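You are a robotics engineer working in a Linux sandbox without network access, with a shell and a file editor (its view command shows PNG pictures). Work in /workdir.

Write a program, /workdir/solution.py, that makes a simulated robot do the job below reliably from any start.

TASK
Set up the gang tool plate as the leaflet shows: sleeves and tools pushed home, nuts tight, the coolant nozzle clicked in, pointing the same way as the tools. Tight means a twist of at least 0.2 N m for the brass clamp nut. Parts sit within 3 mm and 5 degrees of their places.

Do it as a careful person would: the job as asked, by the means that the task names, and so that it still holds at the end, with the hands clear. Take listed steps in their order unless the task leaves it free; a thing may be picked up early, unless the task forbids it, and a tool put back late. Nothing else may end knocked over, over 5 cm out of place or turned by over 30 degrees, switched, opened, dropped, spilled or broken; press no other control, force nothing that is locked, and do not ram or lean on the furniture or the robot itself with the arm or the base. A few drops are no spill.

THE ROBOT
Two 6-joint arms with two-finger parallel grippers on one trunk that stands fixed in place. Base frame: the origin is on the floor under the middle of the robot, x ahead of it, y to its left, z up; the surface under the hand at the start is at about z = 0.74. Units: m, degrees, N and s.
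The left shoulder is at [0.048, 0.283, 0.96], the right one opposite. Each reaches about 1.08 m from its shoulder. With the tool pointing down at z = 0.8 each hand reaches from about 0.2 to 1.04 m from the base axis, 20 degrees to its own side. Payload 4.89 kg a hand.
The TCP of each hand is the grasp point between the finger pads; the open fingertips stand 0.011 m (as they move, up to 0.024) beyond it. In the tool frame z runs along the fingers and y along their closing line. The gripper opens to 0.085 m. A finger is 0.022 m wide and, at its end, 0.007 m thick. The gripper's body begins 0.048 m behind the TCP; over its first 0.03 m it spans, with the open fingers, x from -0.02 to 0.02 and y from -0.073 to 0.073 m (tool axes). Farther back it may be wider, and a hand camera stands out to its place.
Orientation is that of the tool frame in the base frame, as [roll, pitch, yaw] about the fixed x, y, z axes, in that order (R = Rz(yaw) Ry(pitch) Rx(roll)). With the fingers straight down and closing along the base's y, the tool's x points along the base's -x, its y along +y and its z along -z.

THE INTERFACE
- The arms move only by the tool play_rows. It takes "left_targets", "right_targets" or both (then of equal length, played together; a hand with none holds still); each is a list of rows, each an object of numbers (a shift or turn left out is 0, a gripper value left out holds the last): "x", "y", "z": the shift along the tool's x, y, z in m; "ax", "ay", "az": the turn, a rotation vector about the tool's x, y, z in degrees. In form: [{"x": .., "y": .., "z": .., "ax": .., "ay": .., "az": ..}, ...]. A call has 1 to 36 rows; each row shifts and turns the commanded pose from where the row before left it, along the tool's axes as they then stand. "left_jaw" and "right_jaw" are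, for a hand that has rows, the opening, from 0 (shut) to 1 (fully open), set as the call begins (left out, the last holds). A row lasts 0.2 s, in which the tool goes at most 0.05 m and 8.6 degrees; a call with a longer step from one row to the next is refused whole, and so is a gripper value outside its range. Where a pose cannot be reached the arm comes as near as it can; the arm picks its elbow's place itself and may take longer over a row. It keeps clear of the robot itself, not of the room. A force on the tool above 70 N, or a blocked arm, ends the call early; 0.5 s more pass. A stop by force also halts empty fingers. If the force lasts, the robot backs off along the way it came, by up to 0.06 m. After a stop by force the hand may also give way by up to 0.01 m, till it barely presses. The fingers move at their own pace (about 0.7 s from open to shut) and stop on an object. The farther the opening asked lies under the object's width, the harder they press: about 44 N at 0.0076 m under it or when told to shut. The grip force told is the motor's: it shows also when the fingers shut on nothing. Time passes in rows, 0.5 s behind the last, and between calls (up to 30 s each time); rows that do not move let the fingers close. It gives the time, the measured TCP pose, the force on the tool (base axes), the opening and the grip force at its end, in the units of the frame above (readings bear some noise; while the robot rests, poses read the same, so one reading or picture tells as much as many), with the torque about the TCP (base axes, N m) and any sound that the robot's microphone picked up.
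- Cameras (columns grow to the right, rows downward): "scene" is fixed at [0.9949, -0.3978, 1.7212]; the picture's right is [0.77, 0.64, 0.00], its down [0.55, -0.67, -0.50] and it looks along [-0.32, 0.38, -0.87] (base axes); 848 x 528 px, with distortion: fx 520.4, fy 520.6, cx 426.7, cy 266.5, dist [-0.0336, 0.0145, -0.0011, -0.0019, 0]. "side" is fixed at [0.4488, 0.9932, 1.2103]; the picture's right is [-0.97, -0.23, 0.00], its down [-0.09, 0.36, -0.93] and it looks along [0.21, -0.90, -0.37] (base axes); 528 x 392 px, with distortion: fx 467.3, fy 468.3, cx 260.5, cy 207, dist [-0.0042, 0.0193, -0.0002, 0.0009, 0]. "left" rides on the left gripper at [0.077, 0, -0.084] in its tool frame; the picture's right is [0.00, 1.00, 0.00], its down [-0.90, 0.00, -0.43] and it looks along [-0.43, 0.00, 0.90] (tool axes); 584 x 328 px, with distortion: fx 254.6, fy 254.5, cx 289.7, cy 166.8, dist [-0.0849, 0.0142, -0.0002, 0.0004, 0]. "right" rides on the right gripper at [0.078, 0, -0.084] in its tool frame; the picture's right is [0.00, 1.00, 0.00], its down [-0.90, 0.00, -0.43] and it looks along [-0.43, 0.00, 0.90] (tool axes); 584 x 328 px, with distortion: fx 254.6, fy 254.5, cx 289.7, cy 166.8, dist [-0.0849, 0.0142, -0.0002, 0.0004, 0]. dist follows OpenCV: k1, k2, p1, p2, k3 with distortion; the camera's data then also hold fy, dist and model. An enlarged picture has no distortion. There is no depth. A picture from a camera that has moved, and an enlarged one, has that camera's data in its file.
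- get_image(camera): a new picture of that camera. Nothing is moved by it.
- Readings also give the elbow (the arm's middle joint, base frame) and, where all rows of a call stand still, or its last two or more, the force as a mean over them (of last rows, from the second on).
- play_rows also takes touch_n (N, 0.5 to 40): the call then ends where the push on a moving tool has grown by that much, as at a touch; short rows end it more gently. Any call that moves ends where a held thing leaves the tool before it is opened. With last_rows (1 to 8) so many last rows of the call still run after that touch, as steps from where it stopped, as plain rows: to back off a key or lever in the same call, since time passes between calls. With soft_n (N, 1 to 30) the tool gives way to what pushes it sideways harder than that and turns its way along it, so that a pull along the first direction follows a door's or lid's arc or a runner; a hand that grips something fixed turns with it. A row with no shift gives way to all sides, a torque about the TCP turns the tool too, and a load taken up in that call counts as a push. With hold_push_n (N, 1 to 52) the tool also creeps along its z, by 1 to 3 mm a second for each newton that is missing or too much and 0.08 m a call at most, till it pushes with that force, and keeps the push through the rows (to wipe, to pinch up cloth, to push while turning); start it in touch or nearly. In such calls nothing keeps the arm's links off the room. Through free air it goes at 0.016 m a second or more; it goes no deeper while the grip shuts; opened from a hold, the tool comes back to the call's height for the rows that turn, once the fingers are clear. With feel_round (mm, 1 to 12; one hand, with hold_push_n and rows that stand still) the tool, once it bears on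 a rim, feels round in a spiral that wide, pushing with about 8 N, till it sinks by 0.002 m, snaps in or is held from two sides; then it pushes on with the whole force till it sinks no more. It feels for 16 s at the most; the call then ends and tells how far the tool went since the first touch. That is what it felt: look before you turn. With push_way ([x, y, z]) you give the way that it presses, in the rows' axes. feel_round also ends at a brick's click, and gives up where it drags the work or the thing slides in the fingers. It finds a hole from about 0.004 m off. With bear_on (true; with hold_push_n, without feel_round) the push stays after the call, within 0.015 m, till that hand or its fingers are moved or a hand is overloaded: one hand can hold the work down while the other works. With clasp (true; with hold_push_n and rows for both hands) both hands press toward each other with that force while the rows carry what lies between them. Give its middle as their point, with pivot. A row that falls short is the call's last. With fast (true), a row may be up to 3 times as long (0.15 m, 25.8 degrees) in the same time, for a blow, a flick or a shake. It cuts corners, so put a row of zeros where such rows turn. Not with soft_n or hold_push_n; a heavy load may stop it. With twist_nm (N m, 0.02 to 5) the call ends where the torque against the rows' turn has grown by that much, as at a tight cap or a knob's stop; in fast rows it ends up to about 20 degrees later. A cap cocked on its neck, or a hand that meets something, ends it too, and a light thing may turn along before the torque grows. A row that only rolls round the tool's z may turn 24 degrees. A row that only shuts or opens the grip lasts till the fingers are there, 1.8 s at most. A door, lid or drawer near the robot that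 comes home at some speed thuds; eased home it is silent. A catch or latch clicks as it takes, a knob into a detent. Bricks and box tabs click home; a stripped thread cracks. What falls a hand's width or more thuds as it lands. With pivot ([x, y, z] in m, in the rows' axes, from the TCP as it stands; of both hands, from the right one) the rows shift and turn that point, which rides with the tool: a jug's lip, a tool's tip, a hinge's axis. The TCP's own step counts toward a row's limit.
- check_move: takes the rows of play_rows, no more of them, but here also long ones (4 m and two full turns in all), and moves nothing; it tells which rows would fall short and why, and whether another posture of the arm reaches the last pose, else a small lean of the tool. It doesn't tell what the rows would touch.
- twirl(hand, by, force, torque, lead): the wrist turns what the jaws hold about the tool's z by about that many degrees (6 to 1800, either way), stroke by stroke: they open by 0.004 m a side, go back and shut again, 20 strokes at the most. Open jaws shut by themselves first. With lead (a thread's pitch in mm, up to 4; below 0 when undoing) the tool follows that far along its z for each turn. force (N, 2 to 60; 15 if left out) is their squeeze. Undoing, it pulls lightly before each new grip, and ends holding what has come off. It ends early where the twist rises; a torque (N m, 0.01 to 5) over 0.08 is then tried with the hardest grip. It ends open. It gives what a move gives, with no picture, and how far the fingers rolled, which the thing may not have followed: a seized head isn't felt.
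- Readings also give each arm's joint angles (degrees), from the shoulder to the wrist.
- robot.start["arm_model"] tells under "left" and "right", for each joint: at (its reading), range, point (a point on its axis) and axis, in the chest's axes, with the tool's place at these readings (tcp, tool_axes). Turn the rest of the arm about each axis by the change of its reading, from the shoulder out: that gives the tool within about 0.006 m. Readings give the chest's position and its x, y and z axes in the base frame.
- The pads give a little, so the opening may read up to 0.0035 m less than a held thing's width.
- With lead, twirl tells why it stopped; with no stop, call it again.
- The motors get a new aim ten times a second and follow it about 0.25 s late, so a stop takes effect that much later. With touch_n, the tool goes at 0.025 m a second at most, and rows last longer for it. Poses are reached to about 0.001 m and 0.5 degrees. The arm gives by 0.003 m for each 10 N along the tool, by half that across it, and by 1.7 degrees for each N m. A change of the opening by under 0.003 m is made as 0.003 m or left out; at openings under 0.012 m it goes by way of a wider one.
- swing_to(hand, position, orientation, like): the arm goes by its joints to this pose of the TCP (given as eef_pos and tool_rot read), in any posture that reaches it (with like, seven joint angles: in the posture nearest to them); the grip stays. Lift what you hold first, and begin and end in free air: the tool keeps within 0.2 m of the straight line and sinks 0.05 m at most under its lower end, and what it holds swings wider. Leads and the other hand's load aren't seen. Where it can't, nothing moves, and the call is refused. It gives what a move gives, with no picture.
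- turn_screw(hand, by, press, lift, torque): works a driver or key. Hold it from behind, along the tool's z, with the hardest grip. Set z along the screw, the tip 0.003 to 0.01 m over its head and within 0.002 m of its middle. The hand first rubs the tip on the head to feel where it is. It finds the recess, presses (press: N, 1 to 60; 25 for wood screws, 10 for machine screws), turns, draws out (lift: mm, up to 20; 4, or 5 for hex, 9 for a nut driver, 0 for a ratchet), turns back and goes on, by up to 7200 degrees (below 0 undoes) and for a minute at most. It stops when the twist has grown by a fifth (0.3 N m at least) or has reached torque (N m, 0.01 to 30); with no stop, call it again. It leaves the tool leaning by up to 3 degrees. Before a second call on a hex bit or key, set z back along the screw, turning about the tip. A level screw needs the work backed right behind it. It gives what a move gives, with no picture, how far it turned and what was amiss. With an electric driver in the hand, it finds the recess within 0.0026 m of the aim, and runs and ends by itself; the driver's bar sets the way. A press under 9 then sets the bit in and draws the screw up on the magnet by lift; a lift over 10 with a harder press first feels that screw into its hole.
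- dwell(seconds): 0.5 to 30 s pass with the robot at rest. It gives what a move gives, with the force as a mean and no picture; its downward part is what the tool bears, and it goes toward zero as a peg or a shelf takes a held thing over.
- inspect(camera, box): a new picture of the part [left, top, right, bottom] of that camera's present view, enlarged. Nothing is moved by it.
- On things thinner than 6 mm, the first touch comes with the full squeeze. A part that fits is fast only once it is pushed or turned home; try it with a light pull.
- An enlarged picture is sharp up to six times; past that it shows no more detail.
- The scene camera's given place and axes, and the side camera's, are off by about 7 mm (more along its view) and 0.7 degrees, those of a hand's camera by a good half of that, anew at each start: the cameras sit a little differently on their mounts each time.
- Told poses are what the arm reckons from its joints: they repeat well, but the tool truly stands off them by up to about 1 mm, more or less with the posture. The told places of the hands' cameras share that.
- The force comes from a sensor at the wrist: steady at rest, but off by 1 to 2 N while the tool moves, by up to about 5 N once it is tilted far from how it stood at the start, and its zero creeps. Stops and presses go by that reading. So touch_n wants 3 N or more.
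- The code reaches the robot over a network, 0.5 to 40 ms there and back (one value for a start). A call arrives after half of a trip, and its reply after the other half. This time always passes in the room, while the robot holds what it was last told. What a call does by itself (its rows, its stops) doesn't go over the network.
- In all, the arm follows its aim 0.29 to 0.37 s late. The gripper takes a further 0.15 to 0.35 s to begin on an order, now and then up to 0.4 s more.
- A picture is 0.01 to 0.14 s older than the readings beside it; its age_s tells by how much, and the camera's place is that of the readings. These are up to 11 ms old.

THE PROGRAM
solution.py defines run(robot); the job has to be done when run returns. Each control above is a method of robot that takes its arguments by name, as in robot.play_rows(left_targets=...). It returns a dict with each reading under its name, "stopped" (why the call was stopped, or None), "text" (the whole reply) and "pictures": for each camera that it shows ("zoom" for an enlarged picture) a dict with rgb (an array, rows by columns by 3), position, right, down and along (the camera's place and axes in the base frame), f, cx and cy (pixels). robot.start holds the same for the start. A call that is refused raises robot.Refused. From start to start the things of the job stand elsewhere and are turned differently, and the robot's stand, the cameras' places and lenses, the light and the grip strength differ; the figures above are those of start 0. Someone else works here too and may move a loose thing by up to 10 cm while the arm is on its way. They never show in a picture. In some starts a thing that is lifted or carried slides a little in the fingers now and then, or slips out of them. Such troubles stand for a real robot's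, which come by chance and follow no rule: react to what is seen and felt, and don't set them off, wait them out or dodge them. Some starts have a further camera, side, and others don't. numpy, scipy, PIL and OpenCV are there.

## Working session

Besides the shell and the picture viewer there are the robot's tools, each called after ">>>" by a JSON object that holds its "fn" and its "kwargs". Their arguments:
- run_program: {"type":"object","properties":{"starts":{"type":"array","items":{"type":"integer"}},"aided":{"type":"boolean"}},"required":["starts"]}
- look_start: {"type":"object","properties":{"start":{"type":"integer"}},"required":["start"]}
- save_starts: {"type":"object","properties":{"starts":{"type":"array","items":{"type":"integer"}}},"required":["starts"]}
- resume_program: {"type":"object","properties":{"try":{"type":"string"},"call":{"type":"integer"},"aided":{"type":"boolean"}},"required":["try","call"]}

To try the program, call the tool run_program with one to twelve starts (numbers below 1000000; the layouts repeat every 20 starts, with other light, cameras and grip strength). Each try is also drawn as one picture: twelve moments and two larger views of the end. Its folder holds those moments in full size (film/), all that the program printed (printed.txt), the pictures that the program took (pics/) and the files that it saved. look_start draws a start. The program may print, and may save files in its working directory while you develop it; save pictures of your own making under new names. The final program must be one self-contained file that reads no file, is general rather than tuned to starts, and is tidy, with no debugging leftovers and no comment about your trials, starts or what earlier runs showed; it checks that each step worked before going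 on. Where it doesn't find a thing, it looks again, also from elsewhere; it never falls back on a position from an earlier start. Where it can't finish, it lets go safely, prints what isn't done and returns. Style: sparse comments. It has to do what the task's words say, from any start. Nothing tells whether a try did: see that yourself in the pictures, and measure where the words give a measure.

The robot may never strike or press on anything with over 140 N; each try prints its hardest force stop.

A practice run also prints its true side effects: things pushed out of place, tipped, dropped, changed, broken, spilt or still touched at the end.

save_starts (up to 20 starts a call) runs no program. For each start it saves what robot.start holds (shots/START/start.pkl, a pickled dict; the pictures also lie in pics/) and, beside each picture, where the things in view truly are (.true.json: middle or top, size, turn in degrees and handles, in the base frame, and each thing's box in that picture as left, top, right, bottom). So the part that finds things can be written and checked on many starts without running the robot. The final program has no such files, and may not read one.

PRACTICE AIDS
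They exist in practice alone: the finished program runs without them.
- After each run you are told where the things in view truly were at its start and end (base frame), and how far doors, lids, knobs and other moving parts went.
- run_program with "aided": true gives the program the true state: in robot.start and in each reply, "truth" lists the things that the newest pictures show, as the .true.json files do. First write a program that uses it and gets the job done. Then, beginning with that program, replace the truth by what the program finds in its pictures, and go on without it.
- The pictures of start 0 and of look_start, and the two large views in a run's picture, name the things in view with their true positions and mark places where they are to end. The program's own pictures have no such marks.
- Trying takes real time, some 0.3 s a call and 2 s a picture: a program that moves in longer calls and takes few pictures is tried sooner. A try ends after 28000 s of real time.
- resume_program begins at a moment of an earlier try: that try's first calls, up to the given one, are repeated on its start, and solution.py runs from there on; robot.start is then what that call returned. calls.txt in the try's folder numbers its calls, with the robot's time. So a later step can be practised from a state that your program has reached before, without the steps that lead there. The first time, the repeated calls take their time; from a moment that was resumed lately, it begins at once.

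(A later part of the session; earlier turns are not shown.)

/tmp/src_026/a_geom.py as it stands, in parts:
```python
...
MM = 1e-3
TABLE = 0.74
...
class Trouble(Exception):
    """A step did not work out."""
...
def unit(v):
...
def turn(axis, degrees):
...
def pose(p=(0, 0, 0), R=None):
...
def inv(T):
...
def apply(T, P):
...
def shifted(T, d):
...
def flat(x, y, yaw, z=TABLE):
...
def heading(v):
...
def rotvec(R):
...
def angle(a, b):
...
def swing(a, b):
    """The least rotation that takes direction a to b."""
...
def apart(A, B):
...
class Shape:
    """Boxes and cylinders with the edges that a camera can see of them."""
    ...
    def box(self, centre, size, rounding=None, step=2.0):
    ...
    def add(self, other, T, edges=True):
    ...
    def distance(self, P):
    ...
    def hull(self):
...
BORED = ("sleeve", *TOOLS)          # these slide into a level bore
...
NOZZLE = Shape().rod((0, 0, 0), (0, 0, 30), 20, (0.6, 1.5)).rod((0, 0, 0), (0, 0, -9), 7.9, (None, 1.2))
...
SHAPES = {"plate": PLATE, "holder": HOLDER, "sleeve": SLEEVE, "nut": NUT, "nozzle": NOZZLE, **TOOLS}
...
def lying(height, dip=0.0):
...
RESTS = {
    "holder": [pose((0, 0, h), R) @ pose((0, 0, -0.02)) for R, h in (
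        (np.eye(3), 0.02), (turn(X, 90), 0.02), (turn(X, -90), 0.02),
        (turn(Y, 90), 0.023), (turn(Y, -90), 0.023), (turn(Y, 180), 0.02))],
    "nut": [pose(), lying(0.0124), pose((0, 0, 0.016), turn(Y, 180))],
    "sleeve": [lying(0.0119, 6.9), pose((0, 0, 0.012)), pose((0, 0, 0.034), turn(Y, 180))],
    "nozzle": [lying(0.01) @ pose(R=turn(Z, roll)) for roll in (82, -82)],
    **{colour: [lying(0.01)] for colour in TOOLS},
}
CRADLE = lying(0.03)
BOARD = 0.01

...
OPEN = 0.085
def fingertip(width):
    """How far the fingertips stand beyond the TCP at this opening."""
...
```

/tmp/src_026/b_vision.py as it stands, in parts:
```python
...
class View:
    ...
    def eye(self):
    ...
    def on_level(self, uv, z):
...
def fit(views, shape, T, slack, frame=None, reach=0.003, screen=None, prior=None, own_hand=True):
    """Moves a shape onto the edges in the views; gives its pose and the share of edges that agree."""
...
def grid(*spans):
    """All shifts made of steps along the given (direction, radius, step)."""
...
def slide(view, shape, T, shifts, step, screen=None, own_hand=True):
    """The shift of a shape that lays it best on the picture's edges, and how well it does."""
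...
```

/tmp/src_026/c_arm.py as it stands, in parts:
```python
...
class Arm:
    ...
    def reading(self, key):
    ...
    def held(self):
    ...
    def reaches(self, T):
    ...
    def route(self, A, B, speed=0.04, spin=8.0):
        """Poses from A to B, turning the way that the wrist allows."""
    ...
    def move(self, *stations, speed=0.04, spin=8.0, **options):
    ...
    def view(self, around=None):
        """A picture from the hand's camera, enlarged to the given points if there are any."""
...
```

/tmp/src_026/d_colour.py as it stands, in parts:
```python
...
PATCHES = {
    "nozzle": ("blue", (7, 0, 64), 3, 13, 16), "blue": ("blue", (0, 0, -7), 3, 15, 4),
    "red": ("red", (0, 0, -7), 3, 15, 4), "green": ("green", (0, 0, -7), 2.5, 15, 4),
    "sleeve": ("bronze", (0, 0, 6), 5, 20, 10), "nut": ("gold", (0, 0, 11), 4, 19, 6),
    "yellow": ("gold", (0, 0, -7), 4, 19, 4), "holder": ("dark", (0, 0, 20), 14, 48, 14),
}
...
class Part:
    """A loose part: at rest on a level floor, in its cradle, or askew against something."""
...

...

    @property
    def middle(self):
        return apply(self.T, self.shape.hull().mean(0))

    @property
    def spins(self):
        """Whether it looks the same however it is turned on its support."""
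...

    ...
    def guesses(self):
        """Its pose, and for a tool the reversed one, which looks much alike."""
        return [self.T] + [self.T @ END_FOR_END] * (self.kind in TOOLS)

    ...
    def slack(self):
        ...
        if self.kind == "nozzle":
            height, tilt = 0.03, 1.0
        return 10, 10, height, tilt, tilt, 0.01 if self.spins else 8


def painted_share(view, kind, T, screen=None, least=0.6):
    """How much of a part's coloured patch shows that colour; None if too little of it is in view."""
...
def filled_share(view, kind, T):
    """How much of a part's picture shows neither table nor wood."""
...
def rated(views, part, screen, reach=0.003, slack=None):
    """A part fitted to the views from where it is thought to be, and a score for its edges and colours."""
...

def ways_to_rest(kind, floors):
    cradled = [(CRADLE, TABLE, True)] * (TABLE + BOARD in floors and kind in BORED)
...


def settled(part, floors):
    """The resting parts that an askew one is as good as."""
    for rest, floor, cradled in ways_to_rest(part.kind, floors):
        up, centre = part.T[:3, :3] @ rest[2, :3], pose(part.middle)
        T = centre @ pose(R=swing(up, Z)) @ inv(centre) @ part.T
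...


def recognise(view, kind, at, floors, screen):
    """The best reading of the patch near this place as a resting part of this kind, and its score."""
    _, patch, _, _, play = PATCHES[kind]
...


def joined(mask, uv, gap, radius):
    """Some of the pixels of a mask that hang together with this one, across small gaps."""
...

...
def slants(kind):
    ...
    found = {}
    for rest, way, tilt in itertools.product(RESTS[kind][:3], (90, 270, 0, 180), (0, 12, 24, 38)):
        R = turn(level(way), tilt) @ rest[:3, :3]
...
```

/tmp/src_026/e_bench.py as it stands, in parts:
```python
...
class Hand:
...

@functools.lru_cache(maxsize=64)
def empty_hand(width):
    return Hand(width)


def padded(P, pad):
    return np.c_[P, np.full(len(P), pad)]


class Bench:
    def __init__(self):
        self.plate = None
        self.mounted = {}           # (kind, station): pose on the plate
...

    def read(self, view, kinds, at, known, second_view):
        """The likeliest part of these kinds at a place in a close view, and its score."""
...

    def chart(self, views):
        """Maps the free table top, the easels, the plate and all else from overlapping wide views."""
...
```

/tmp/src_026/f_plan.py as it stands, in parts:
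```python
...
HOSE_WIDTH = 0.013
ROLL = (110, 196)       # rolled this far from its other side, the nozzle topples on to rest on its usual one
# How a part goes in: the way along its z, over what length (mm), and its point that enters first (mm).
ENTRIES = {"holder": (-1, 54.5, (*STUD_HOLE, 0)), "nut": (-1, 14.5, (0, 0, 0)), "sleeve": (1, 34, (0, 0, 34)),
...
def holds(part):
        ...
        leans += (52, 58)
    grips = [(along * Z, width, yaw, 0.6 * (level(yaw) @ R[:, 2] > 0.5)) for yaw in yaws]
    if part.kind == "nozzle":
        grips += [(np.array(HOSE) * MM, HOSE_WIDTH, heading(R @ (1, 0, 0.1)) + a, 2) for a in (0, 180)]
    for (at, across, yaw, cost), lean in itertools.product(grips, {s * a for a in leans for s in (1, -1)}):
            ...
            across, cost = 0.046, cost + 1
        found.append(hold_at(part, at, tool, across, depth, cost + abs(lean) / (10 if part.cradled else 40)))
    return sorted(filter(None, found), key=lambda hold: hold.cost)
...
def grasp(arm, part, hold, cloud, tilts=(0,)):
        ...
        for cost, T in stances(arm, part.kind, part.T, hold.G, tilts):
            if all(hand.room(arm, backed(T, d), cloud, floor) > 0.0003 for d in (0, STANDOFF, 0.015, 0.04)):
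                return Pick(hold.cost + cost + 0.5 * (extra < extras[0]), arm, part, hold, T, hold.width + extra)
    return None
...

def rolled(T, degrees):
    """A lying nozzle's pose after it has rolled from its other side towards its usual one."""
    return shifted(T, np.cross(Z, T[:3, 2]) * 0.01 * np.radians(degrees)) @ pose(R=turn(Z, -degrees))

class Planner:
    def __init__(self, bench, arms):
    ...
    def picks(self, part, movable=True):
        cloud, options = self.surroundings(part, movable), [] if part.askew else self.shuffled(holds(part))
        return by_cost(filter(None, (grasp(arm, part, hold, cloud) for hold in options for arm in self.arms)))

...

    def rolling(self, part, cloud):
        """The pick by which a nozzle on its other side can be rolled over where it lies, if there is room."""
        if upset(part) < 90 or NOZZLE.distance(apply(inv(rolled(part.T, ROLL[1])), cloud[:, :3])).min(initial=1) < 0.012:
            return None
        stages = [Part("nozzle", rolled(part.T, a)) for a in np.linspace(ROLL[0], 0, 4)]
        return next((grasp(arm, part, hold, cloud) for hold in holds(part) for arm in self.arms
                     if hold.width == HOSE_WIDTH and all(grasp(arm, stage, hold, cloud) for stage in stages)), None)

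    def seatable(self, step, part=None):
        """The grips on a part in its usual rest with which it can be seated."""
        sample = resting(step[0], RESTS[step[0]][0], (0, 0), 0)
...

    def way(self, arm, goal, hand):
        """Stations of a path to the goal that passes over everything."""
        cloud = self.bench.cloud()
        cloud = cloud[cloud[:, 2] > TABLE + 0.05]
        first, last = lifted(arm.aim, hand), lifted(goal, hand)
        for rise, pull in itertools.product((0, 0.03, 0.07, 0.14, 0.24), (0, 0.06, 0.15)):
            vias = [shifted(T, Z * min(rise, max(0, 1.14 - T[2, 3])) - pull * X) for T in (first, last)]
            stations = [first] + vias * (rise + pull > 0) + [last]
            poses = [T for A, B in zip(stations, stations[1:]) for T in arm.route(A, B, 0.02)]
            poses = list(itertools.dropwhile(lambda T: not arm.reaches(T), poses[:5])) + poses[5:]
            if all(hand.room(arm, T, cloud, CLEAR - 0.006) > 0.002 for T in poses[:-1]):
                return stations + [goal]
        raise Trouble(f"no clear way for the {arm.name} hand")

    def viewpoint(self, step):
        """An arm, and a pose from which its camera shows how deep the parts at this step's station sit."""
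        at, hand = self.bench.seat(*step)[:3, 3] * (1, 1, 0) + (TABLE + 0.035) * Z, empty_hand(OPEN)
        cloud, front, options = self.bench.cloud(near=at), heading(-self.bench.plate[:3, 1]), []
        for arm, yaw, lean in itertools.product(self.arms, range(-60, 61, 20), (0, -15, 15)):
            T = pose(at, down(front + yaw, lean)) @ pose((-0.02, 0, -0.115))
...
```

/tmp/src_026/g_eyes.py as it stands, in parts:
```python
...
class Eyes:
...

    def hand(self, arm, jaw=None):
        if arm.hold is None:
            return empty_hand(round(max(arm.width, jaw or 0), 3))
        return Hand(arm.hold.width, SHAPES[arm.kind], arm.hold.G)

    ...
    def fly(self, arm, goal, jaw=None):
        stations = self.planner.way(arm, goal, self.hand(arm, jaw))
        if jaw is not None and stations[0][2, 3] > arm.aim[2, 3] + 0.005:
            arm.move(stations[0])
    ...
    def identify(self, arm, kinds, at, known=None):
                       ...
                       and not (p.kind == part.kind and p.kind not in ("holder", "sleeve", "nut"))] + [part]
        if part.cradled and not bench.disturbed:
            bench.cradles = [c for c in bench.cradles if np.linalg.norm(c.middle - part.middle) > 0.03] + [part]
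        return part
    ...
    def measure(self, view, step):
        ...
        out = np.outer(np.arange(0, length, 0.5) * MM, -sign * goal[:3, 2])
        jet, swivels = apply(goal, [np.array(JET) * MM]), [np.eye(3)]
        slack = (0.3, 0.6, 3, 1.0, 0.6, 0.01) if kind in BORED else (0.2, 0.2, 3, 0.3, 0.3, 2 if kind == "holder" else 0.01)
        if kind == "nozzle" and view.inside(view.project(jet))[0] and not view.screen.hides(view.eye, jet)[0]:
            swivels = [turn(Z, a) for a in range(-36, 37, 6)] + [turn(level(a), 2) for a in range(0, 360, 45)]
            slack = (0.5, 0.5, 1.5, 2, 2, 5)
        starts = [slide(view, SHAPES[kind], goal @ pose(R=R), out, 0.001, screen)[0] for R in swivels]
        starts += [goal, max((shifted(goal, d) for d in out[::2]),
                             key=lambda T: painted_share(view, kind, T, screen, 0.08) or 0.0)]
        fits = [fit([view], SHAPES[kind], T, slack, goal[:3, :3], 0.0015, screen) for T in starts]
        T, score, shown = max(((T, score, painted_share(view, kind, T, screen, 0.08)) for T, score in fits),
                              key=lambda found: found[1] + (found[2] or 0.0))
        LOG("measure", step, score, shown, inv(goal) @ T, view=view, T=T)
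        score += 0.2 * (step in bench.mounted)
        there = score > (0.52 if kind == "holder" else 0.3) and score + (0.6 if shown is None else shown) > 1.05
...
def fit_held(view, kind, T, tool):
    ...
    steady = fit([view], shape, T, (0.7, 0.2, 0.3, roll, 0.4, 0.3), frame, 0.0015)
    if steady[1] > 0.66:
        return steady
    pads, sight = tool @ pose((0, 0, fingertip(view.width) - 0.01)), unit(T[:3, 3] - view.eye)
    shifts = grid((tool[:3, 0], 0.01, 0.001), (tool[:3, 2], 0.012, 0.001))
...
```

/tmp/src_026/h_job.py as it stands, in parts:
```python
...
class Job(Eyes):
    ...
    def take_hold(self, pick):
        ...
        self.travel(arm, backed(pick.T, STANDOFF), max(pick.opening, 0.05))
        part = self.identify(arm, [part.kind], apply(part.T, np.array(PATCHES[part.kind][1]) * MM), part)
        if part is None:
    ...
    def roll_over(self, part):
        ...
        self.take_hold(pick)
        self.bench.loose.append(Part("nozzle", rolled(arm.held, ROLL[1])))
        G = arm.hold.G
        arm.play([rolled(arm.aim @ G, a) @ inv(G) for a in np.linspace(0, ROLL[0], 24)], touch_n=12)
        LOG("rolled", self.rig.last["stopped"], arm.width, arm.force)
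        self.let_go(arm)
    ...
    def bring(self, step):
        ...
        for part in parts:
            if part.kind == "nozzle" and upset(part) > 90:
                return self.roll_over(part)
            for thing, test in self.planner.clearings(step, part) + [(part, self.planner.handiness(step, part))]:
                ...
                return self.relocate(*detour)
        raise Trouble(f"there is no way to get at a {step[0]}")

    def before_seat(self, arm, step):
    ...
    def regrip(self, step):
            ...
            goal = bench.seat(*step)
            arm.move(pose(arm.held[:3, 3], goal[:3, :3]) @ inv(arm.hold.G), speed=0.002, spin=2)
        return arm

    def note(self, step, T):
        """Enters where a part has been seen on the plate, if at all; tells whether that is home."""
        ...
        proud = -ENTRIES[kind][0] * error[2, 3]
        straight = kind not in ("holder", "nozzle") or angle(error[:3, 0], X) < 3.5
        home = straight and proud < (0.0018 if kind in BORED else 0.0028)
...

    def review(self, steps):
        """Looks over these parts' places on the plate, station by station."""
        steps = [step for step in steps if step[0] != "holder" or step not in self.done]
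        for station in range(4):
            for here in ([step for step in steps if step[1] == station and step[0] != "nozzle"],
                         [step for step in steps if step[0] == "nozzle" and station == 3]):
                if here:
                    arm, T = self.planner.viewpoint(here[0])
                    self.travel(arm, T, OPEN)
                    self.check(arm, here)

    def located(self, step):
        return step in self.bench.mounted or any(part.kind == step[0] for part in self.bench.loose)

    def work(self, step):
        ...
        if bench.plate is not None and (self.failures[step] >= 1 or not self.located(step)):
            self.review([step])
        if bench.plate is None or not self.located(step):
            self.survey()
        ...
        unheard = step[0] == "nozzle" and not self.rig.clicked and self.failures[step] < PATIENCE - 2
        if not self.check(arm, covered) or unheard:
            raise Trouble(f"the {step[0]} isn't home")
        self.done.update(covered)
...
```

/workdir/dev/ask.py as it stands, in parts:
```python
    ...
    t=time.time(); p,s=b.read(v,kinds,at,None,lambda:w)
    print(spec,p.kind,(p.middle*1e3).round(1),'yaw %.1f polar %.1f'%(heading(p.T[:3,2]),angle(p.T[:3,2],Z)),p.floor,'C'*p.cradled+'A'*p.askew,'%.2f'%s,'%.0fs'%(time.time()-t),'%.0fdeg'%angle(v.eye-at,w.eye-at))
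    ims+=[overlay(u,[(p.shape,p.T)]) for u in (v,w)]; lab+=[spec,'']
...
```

```bash
cd /workdir && cat > /tmp/e1.py <<'EOF'
exec(open('/workdir/dev/ed.py').read())
Ed('d_colour.py').rep('''    @property
    def spins(self):''','''    @property
    def patch(self):
        return apply(self.T, np.array(PATCHES[self.kind][1]) * MM)

    @property
    def spins(self):''').rep('''            height, tilt = 0.03, 1.0
''','''            height, tilt = 0.03, 6 if self.T[2, 0] > 0 else 1.0
''').span('def ways_to_rest(kind, floors):','def joined(','''def settled(part, ways):
    """The resting part that an askew one is as good as, else that one itself."""
    for rest, floor, cradled in ways:
        up, centre = part.T[:3, :3] @ rest[2, :3], pose(part.middle)
        T = centre @ pose(R=swing(up, Z)) @ inv(centre) @ part.T
        if part.kind == "nozzle" and rest[2, 0] > 0 and part.T[2, 0] > 0:
            up = swing(part.T[:3, 2] * (1, 1, 0), part.T[:3, 2]) @ Z
            T = pose(part.T[:3, 3], swing(up, Z) @ part.T[:3, :3])
        drop = T[2, 3] - floor - rest[2, 3]
        if angle(up, Z) < 5 and abs(drop) < 0.003:
            return Part(part.kind, shifted(T, -drop * Z), floor, cradled)
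    return part


def recognise(view, kind, at, ways, screen):
    """The best reading of the patch near this place as a part that rests in one of these ways, and its score."""
    _, patch, _, _, play = PATCHES[kind]
    shape, best, uv = SHAPES[kind], (Part(kind, pose(at)), 0.0), patch_pixel(view, kind, at)
    shifts = grid((X, play * MM, 0.002), (Y, play * MM, 0.002))
    for rest, floor, cradled in ways:
        middle = apply(rest, np.array(patch) * MM)
        x, y, _ = view.on_level(uv, floor + middle[2])[0]
        tried = []
        for yaw in [0] if Part(kind, rest).spins else range(0, 360, 6):
            T, merit = slide(view, shape, flat(x, y, yaw, floor) @ shifted(rest, -middle * (1, 1, 0)), shifts, 0.002, screen)
            tried.append((T, merit * filled_share(view, kind, T)))
        tops = [tried[k] for k in range(len(tried)) if tried[k][1] >= max(tried[k - 1][1], tried[(k + 1) % len(tried)][1])]
        fits = [rated([view], Part(kind, T, floor, cradled), screen) for T, _ in sorted(tops, key=lambda top: -top[1])[:6]]
        part, score = max(fits, key=lambda fitted: fitted[1])
        if 0.25 < score < 0.8:
            part, score = polished(view, part, screen)
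        score *= 1.0 if rest is ways[0][0] else 0.82
        if score > best[1]:
            best = part, score
        if best[1] > 0.8 or cradled and best[1] > 0.56:
            break
    return best


''').rep('''itertools.product(RESTS[kind][:3], (90''','''itertools.product((RESTS[kind] + HOSE_UP * (kind == "nozzle"))[:3], (90''').save()
Ed('a_geom.py').rep('''CRADLE = lying(0.03)
''','''HOSE_UP = [lying(0.01) @ pose(R=turn(Z, roll)) for roll in (180, 158, -158, 135, -135, 110, -110)]
CRADLE = lying(0.03)
''').save()
Ed('e_bench.py').span('    def read(self, view, kinds','    def chart(self','''    def ways_to_rest(self, kind, floors):
        cradled = [(CRADLE, TABLE, True)] * (TABLE + BOARD in floors and kind in BORED)
        rests = RESTS[kind] + HOSE_UP * (kind == "nozzle" and self.disturbed)
        return cradled + [(rest, floor, False) for rest in rests for floor in floors]

    def read(self, view, kinds, at, known, second_view):
        """The likeliest part of these kinds at a place in a close view, and its score."""
        floors, screen = self.floors(view, at), self.screen(at, known)
        found = [] if known is None else [polished(view, known, screen)]
        if not found or found[0][1] < 0.75:
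            found += [recognise(view, kind, at, self.ways_to_rest(kind, floors), screen) for kind in kinds]
        part, score = max(found, key=lambda reading: reading[1])
        sure = self.borne(part) and score > (0.6 if part.cradled else 0.74)
        other = self.disturbed and not sure and second_view()
        if not other:
            return part, score
        found = [rated([view, other], part, screen) for part, _ in found]
        least = max((score for part, score in found if self.borne(part)), default=0.0) + 0.1
        for kind in kinds:
            part, score = recognise_askew([view, other], kind, at, screen)
            lowest = apply(part.T, part.shape.hull())[:, 2].min()
            part.floor = max((floor for floor in floors if floor < lowest + 0.004), default=TABLE)
            found.append((settled(part, self.ways_to_rest(kind, floors)),
                          score * (score > least and TABLE - 0.008 < lowest < TABLE + 0.065)))
        return max(found, key=lambda reading: reading[1])

    def borne(self, part):
        """False for a part that is read as lying in a cradle where there is none."""
        return not part.cradled or any(
            (c.kind == "sleeve") == (part.kind == "sleeve") and np.linalg.norm(c.patch - part.patch) < 0.008
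            and abs(c.T[:3, 2] @ part.T[:3, 2]) > 0.975 for c in self.cradles)

''').rep('''@functools.lru_cache(maxsize=64)
def empty_hand(width):
    return Hand(width)
''','''@functools.lru_cache(maxsize=64)
def empty_hand(width):
    return Hand(width)


def passing_hand(*widths):
    """The empty hand on its way between two openings: nothing may come between its fingers."""
    gap = Shape().box((0, 0, fingertip(min(widths)) / MM - 30), (22, max(widths) / MM + 14, 60))
    hand = Hand(max(widths))
    hand.shape.add(gap, np.eye(4), edges=False)
    return hand
''').save()
Ed('f_plan.py').rep('''ROLL = (110, 196)       # rolled this far from its other side, the nozzle topples on to rest on its usual one
''','''ROLL = 110              # the nozzle is rolled this far at the most, and topples on from there
''').rep('''heading(R @ (1, 0, 0.1)) + a, 2) for a in (0, 180)]''','''heading(R @ (-0.1, 0, 1)) + a, 2) for a in (-90, 90)]''').rep('''            if all(hand.room(arm, backed(T, d), cloud, floor) > 0.0003 for d in (0, STANDOFF, 0.015, 0.04)):
''','''            if (all(hand.room(arm, backed(T, d), cloud, floor) > 0.0003 for d in (0, STANDOFF, 0.015, 0.04))
                    and empty_hand(round(hold.width + 0.002, 3)).room(arm, T, cloud, -1) > -0.001):
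''').rep('''def rolled(T, degrees):
''','''def roll_left(T):
    """How far a lying nozzle has to roll to come onto its usual side."""
    return (np.degrees(np.arctan2(T[2, 1], -T[2, 0])) - 42) % 360 - 40


def rolled(T, degrees):
''').span('''    def rolling(self, part, cloud):''','''    def seatable(''','''    def rolling(self, part, cloud):
        """The pick by which a nozzle can be rolled onto its usual side where it lies, if there is room."""
        left = roll_left(part.T)
        if left < 40 or NOZZLE.distance(apply(inv(rolled(part.T, left)), cloud[:, :3])).min(initial=1) < 0.012:
            return None
        stages = [Part("nozzle", rolled(part.T, a)) for a in np.linspace(min(ROLL, left - 20), 0, 4)]
        return next((grasp(arm, part, hold, cloud) for hold in holds(part) for arm in self.arms
                     if hold.width == HOSE_WIDTH and all(grasp(arm, stage, hold, cloud) for stage in stages)), None)

''').span('''    def way(self, arm, goal, hand):''','''    def viewpoint(''','''    def way(self, arm, goal, hand):
        """Stations of a path to the goal that passes over everything."""
        cloud = self.bench.cloud()
        cloud = cloud[cloud[:, 2] > TABLE + 0.05]
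        first, last = lifted(arm.aim, hand), lifted(goal, hand)
        for upright, margin, rise, pull in itertools.product((0, 1), (0.008, 0.002), (0, 0.03, 0.07, 0.14, 0.24),
                                                             (0, 0.06, 0.15)):
            vias = [shifted(T, Z * min(rise, max(0, 1.14 - T[2, 3])) - pull * X) for T in (first, last)]
            if upright:
                vias = [pose(T[:3, 3], swing(T[:3, 2], -Z) @ T[:3, :3]) for T in vias]
            stations = [first] + vias * (rise + pull > 0) + [last]
            poses = [T for A, B in zip(stations, stations[1:]) for T in arm.route(A, B, 0.02)]
            poses = list(itertools.dropwhile(lambda T: not arm.reaches(T), poses[:5])) + poses[5:]
            if all(hand.room(arm, T, cloud, CLEAR - 0.006) > np.clip(0.15 * min(apart(T, first), apart(T, last)), 0.002, margin)
                   for T in poses[:-1]):
                return stations + [goal]
        raise Trouble(f"no clear way for the {arm.name} hand")

''').save()
Ed('g_eyes.py').rep('''    def hand(self, arm, jaw=None):
        if arm.hold is None:
            return empty_hand(round(max(arm.width, jaw or 0), 3))
''','''    def hand(self, arm):
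        if arm.hold is None:
            return empty_hand(round(arm.width, 3))
''').rep('''        stations = self.planner.way(arm, goal, self.hand(arm, jaw))
''','''        hand = passing_hand(arm.width, jaw or arm.width) if arm.hold is None else self.hand(arm)
        stations = self.planner.way(arm, goal, hand)
''').rep('''        if part.cradled and not bench.disturbed:
''','''        if part.cradled and (bench.borne(part) or not bench.disturbed):
''').save()
Ed('h_job.py').rep('''self.identify(arm, [part.kind], apply(part.T, np.array(PATCHES[part.kind][1]) * MM), part)''','''self.identify(arm, [part.kind], part.patch, part)''').rep('''        self.bench.loose.append(Part("nozzle", rolled(arm.held, ROLL[1])))
        G = arm.hold.G
        arm.play([rolled(arm.aim @ G, a) @ inv(G) for a in np.linspace(0, ROLL[0], 24)], touch_n=12)
''','''        G, left = arm.hold.G, roll_left(arm.held)
        self.bench.loose.append(Part("nozzle", rolled(arm.held, left)))
        self.bench.disturbed = True
        arm.play([rolled(arm.aim @ G, a) @ inv(G) for a in np.linspace(0, min(ROLL, left - 20), 24)], touch_n=12)
''').rep('''            if part.kind == "nozzle" and upset(part) > 90:
''','''            if part.kind == "nozzle" and roll_left(part.T) > 40 and not part.askew:
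''').rep('''        raise Trouble(f"there is no way to get at a {step[0]}")
''','''        self.bench.loose = [part for part in self.bench.loose if part not in parts]
        raise Trouble(f"there is no way to get at a {step[0]}")
''').save()
EOF
python /tmp/e1.py && ./mk.sh && grep -n "ways_to_rest\|recognise(" dev/*.py | head; export OMP_NUM_THREADS=1; python dev/ask.py 026 60:206,60:208,60:210
```

```text
2633 solution.py
dev/t10.py:9:        p,s=max((recognise(v,k,at,floors or [TABLE]) for k in kinds),key=lambda x:x[1])
60:206 nozzle [516.5 372.1 759.3] yaw 149.4 polar 91.0 0.74  0.54 19s 23deg
60:208 nozzle [521.3 380.  759.5] yaw 143.6 polar 91.0 0.74  0.64 19s 20deg
60:210 nozzle [517.8 376.3 757. ] yaw 144.3 polar 102.2 0.74 A 0.84 19s 20deg
```

View /workdir/v/a.png

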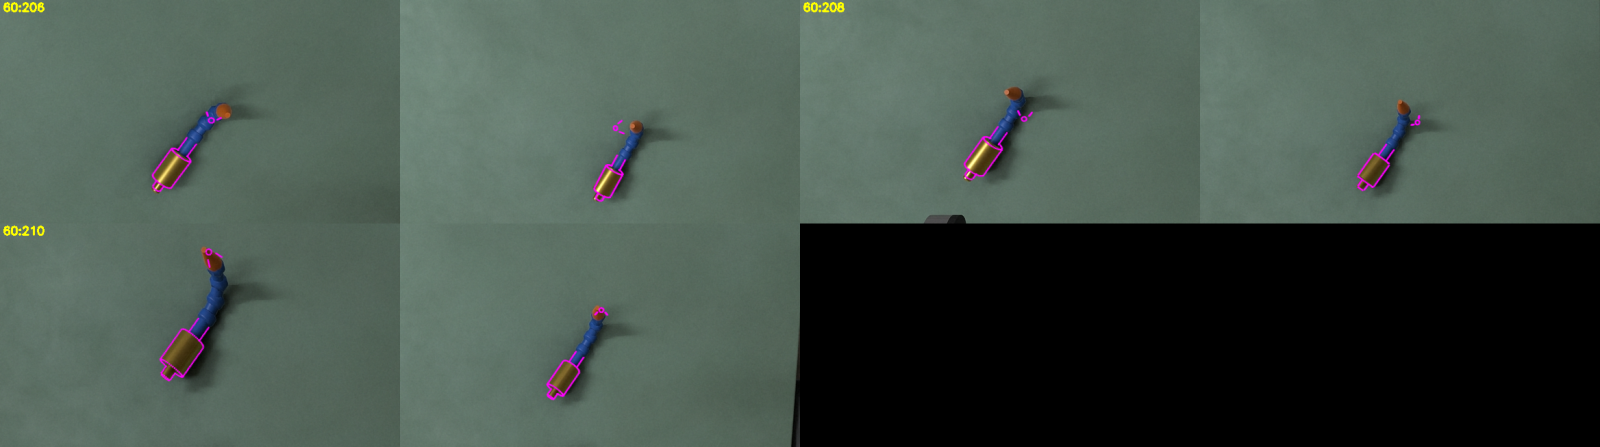

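```bash
cd /workdir && cat > /tmp/e2.py <<'EOF'
exec(open('/workdir/dev/ed.py').read())
Ed('d_colour.py').rep('''        if part.kind == "nozzle" and rest[2, 0] > 0 and part.T[2, 0] > 0:
            up = swing(part.T[:3, 2] * (1, 1, 0), part.T[:3, 2]) @ Z
            T = pose(part.T[:3, 3], swing(up, Z) @ part.T[:3, :3])
''','').rep('''0.03, 6 if self.T[2, 0] > 0 else 1.0''','0.03, 1.0').rep('''def settled(part, ways):''','''def ways_to_rest(kind, floors):
    cradled = [(CRADLE, TABLE, True)] * (TABLE + BOARD in floors and kind in BORED)
    return cradled + [(rest, floor, False) for rest in RESTS[kind] for floor in floors]


def settled(part, floors):''').rep('''    for rest, floor, cradled in ways:
        up,''','''    for rest, floor, cradled in ways_to_rest(part.kind, floors):
        up,''').rep('''def recognise(view, kind, at, ways, screen):
    """The best reading of the patch near this place as a part that rests in one of these ways, and its score."""''','''def recognise(view, kind, at, floors, screen):
    """The best reading of the patch near this place as a resting part of this kind, and its score."""''').rep('''(Y, play * MM, 0.002))
''','''(Y, play * MM, 0.002))
    ways = ways_to_rest(kind, floors)
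''').rep('''(RESTS[kind] + HOSE_UP * (kind == "nozzle"))[:3]''','''RESTS[kind][:3] + [HOSE_UP] * (kind == "nozzle")''').save()
Ed('a_geom.py').span('HOSE_UP =','CRADLE =','''HOSE_UP = lying(0.0156, 11.6) @ pose(R=turn(Z, 180))        # the nozzle can also stay balanced like this
''').save()
Ed('e_bench.py').span('    def ways_to_rest(self','    def read(self','').rep('recognise(view, kind, at, self.ways_to_rest(kind, floors), screen)','recognise(view, kind, at, floors, screen)').rep('''            found.append((settled(part, self.ways_to_rest(kind, floors)),
                          score *''','''            found.append((settled(part, floors), score *''').save()
Ed('f_plan.py').span('''    """A lying nozzle's pose after it has rolled from''','class Planner:','''    """A lying nozzle's pose after it has rolled this far towards its usual side."""
    axis, centre = unit(T[:3, 2] * (1, 1, 0)), pose(apply(T, 0.03 * Z))
    return shifted(centre @ pose(R=turn(axis, -degrees)) @ inv(centre) @ T, np.cross(Z, axis) * 0.01 * np.radians(degrees))


''').rep('''    grips = [(along * Z, width, yaw, 0.6''','''    grips = [(along * Z, width, depth, yaw, 0.6''').rep('''        grips += [(np.array(HOSE) * MM, HOSE_WIDTH, heading(R @ (-0.1, 0, 1)) + a, 2) for a in (-90, 90)]
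    for (at, across, yaw, cost), lean''','''        grips += [(np.array(HOSE) * MM, HOSE_WIDTH, depth - 0.01 * max(0, R[2, 0]), heading(R @ (-0.1, 0, 1)) + a, 2)
                  for a in (-90, 90)]
    for (at, across, past, yaw, cost), lean''').rep('''hold_at(part, at, tool, across, depth, cost + abs(lean)''','''hold_at(part, at, tool, across, past, cost + abs(lean)''').rep('''        cloud, options = self.surroundings(part, movable), [] if part.askew else self.shuffled(holds(part))
''','''        cloud = self.surroundings(part, movable)
        options = self.shuffled(hold for hold in holds(part) if not part.askew or hold.width == HOSE_WIDTH)
''').save()
Ed('h_job.py').rep(' > 40 and not part.askew:',' > 40:').save()
EOF
python /tmp/e2.py && ./mk.sh; export OMP_NUM_THREADS=1; python dev/ask.py 026 60:206,60:208,60:210; ls runs/026_start60/state_7*; sed -n 765,775p runs/026_start60/calls.txt | cut -c1-150
```

```text
2633 solution.py
60:206 nozzle [517.9 375.3 751.8] yaw 144.4 polar 105.9 0.74 A 0.81 17s 23deg
60:208 nozzle [522.  376.8 768.4] yaw 142.2 polar 81.3 0.74 A 0.74 17s 20deg
60:210 nozzle [517.3 375.5 757. ] yaw 144.3 polar 101.8 0.74 A 0.90 17s 20deg
runs/026_start60/state_729.pkl
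runs/026_start60/state_751.pkl
runs/026_start60/state_769.pkl
765 1866.9 s play_rows
766 1872.4 s play_rows
767 1873.6 s play_rows
768 1874.8 s play_rows
769 1875.8 s play_rows
770 1877.5 s play_rows
771 1878.5 s play_rows
772 1881.8 s play_rows
773 1881.8 s get_image
774 1881.8 s inspect
775 1884.5 s play_rows
```

View /workdir/v/a.png

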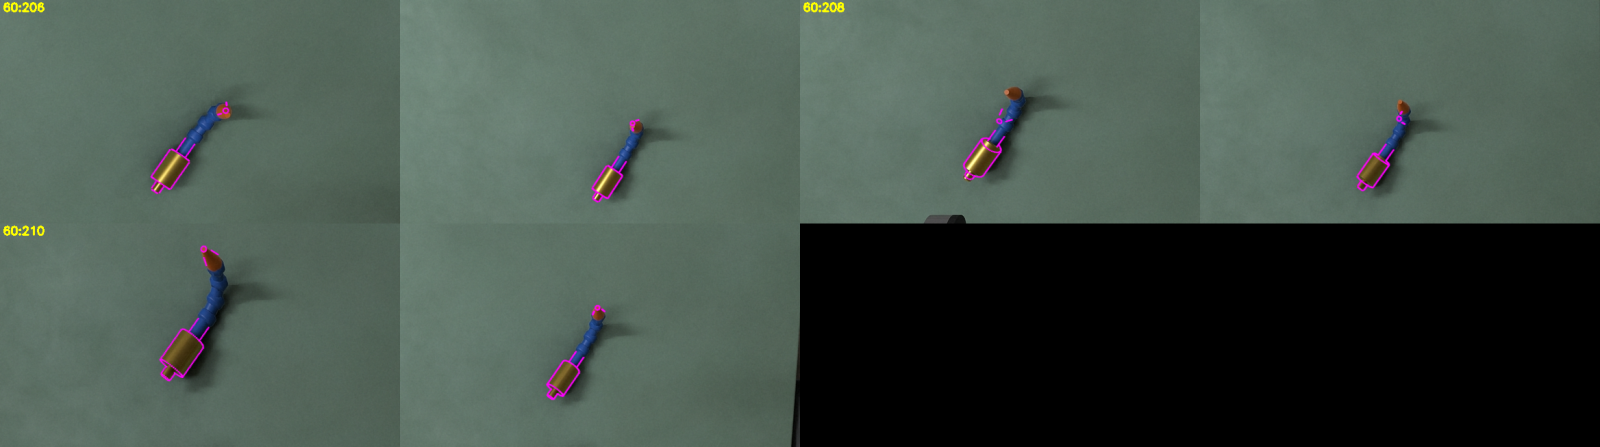

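```bash
cd /workdir && cat > /tmp/e3.py <<'EOF'
exec(open('/workdir/dev/ed.py').read())
Ed('d_colour.py').rep('''RESTS[kind][:3] + [HOSE_UP] * (kind == "nozzle")''','RESTS[kind][:3]').save()
Ed('a_geom.py').span('HOSE_UP =','CRADLE =','').rep('''[lying(0.01) @ pose(R=turn(Z, roll)) for roll in (82, -82)],''','''[lying(height, dip) @ pose(R=turn(Z, roll))
               for height, dip, roll in ((0.01, 0, 82), (0.01, 0, -82), (0.0156, 11.6, 180))],''').save()
EOF
python /tmp/e3.py && ./mk.sh; export OMP_NUM_THREADS=1; sed -i "s/'yaw %.1f polar %.1f'%(heading(p.T\[:3,2\]),angle(p.T\[:3,2\],Z))/'yaw %.1f polar %.1f roll %.1f z %.1f'%(heading(p.T[:3,2]),angle(p.T[:3,2],Z),roll_left(p.T)+82,p.T[2,3]*1e3)/" dev/ask.py; python dev/ask.py 026 60:206,60:208,60:210
```

```text
2633 solution.py
60:206 nozzle [518.5 377.6 755.5] yaw 144.2 polar 103.1 roll 179.5 z 755.6 0.74  0.71 18s 23deg
60:208 nozzle [518.3 377.7 756.6] yaw 144.4 polar 101.8 roll 179.8 z 755.6 0.74  0.82 17s 20deg
60:210 nozzle [517.3 375.5 757. ] yaw 144.3 polar 101.8 roll 168.6 z 756.2 0.74 A 0.90 16s 20deg
```

```bash
cd /workdir && python -c "
import cv2
im=cv2.imread('v/a.png'); print(im.shape)
h=im.shape[0]//2
cs=[im[60:220,130:290],im[60:220,540:700],im[60:220,910:1070],im[60:220,1310:1470],im[h+10:h+170,110:270],im[h+50:h+210,500:660]]
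import numpy as np
cv2.imwrite('v/b.png',cv2.resize(np.hstack(cs),None,fx=1.7,fy=1.7,interpolation=cv2.INTER_CUBIC))"
```

```text
(447, 1600, 3)
```

View /workdir/v/b.png

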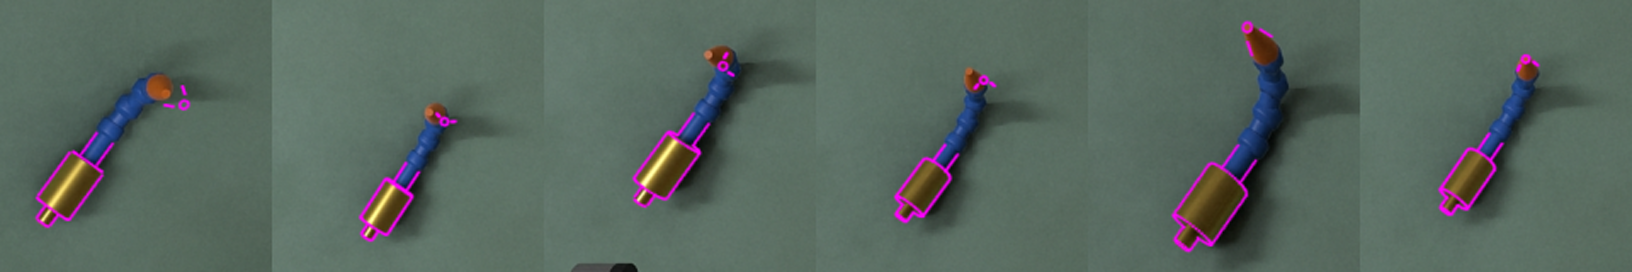

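```bash
cd /workdir && cat > /tmp/e4.py <<'EOF'
exec(open('/workdir/dev/ed.py').read())
Ed('d_colour.py').rep('''        """Its pose, and for a tool the reversed one, which looks much alike."""
''','''        """Its pose and those that look much alike: a tool reversed, an upright hose leaning either way."""
        if self.kind == "nozzle" and self.T[2, 0] > 0.7:
            return [self.T @ pose(R=turn(Z, a)) for a in range(-30, 31, 5)]
''').save()
Ed('g_eyes.py').span('''        jet, swivels = apply(goal''','''        T, score, shown = max((''','''        slack = (0.3, 0.6, 3, 1.0, 0.6, 0.01) if kind in BORED else (0.2, 0.2, 3, 0.3, 0.3, 2 if kind == "holder" else 0.01)
        starts = [goal, slide(view, SHAPES[kind], goal, out, 0.001, screen)[0],
                  max((shifted(goal, d) for d in out[::2]), key=lambda T: painted_share(view, kind, T, screen, 0.08) or 0.0)]
        if kind == "nozzle":
            tilts = [turn(level(way), a) for a, n in ((0, 1), (2.5, 6), (5, 12), (7.5, 18), (10, 24))
                     for way in range(0, 360, 360 // n)]
            tried = [slide(view, NOZZLE, goal @ pose(R=R @ turn(Z, a)), out[:9:2], 0.001, screen)
                     for R in tilts for a in range(-36, 37, 4)]
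            starts += [T for T, _ in sorted(tried, key=lambda found: -found[1])[:8]]
            slack = (0.5, 0.5, 1.5, 2, 2, 5)
        fits = [fit([view], SHAPES[kind], T, slack, goal[:3, :3], 0.0015, screen) for T in starts]
''').rep('''    if steady[1] > 0.66:
        return steady
''','''    if steady[1] < 0.66 and kind == "nozzle":
        start = slide(view, shape, T, grid((frame[:, 0], 0.008, 0.0005)), 0.001)[0]
        along = fit([view], shape, start, (2, 0.2, 0.3, roll, 0.4, 0.3), frame, 0.0015)
        steady = along if along[1] > steady[1] + 0.08 else steady
    if steady[1] > (0.66 if kind in ("holder", "sleeve", "nut") else 0.5):
        return steady
''').save()
Ed('h_job.py').rep('''            arm.move(pose(arm.held[:3, 3], goal[:3, :3]) @ inv(arm.hold.G), speed=0.002, spin=2)
''','''            arm.move(pose(arm.held[:3, 3], goal[:3, :3]) @ inv(arm.hold.G), speed=0.002, spin=2)
            for force in range(10, 41, 10):
                self.bear_down(arm, force)
''').rep('''angle(error[:3, 0], X) < 3.5''','''np.linalg.norm(rotvec(error[:3, :3])) < 3.8''').span('''    def review(self, steps):''','''    def located(''','''    def review(self, steps):
        """Looks over these parts' places on the plate from above; tells whether they are all home."""
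        steps, home = [step for step in steps if step[0] != "holder" or step not in self.done], True
        for station in range(4):
            for here in ([step for step in steps if step[1] == station and step[0] != "nozzle"],
                         [step for step in steps if step[0] == "nozzle" and station == 3]):
                if here:
                    arm, T = self.planner.viewpoint(here[0])
                    self.travel(arm, T, OPEN)
                    home &= self.check(arm, here)
        return home

''').rep('''            self.review([step])
        if bench.plate is None or''','''            if self.review([step]) and step[0] == "nozzle" and self.rig.clicked:
                return self.done.add(step)
        if bench.plate is None or''').rep('''        if not self.check(arm, covered) or unheard:
''','''        if not (self.review(covered) if step[0] == "nozzle" else self.check(arm, covered)) or unheard:
''').save()
EOF
python /tmp/e4.py && ./mk.sh; export OMP_NUM_THREADS=1; sed -n '/^def slide(/,/^def [a-z_]*(/p' src/b_vision.py; time python dev/remeas.py nozzle 026_start56 026_start62 026_start41 026_start65
```

```text
2645 solution.py
def slide(view, shape, T, shifts, step, screen=None, own_hand=True):
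    """The shift of a shape that lays it best on the picture's edges, and how well it does."""
    P, uv, normal, weight = view.outline(shape, T, screen, own_hand)
    if len(P) < 8:
        return T, 0.0
    keep = slice(None, None, len(P) // 120 + 1)
    P, normal, weight = P[keep], normal[keep], weight[keep]
    span = max(1.0, 0.7 * step * view.f / np.linalg.norm(P.mean(0) - view.eye))
    blur = view.blurred(0.7 * span)
    at = view.project((P[None] + shifts[:, None]).reshape(-1, 3)).reshape(len(shifts), -1, 2)
    g = np.linalg.norm(view.sample(at + span * normal, blur) - view.sample(at - span * normal, blur), axis=-1)
    merit = np.sqrt(np.minimum(g, 60)) @ weight / weight.sum()
    return shifted(T, shifts[merit.argmax()]), merit.max()


def calibrate(views):
026_start56/212    ('nozzle', 0) 0.75 0.82 [-0.1  0.1 -0.6][1.3 0.4 4. ]
026_start56/214    ('nozzle', 0) 0.93 0.76 [0.1 0.2 0.4][-0.8 -0.8  1.5]
026_start56/217    ('nozzle', 0) 0.71 0.76 [-0.2  0.  -0.5][1.  0.6 0. ]
026_start56/235    ('nozzle', 0) 0.90 0.71 [ 0.2 -0.3 -0.7][ 4.6  1.6 -2.7]
026_start56/237    ('nozzle', 0) 0.91 0.69 [ 0.1 -0.3 -0.6][ 4.5  1.5 -2.8]
026_start56/240    ('nozzle', 0) 0.80 0.69 [ 0.3 -0.   1.1][ 0.2  0.2 -0. ]
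026_start56/258    ('nozzle', 0) 0.94 0.77 [ 0.  -0.4 -0.5][ 3.9 -0.3  8. ]
026_start62/256    ('nozzle', 0) 0.25 0.0 [0.1 0.  3.8][ -0.5   0.1 -29.9]
026_start62/262    ('nozzle', 0) 0.96 0.73 [ 0.  -0.1  0.9][-2.5 -0.4  0.1]
026_start62/280    ('nozzle', 0) 0.77 0.76 [ 0.2 -0.5 -0.4][ 5.3  1.2 -3.6]
026_start62/282    ('nozzle', 0) 0.82 0.75 [ 0.3 -0.5  0.4][ 5.4  1.  -3.2]
026_start62/285    ('nozzle', 0) 0.94 0.77 [ 0.2 -0.2  1.9][ 1.4 -0.  -0. ]
026_start62/303    ('nozzle', 0) 0.89 0.64 [ 0.1 -0.4  2.9][ 6.3 -1.  23.7]
026_start62/305    ('nozzle', 0) 0.92 0.66 [ 0.1 -0.3  2.6][ 6.3 -1.  23.7]
026_start62/308    ('nozzle', 0) 0.96 0.76 [-0.  -0.2  2.3][0.7 0.5 0. ]
026_start62/326    ('nozzle', 0) 0.92 0.8 [ 0.  -0.5 -0.3][4.2 0.  7.7]
026_start41/210    ('nozzle', 0) 0.17 0.0 [-0.   0.   3.1][ -5.   -0.7 -36. ]
026_start41/218    ('nozzle', 0) 0.97 0.73 [ 0.  -0.  -0.3][-2.  -0.1  0. ]
026_start41/236    ('nozzle', 0) 0.95 0.79 [0.1 0.  0.3][-0.2 -0.1 -2.1]
026_start65/204    ('nozzle', 0) 0.77 0.78 [ 0.1  0.  -0. ][ 0.4 -0.2  0. ]
026_start65/222    ('nozzle', 0) 0.78 0.8 [ 0.2 -0.  -0.3][-1.4 -1.3  0.3]
real	1m16.311s
user	1m16.090s
sys	0m0.116s
```

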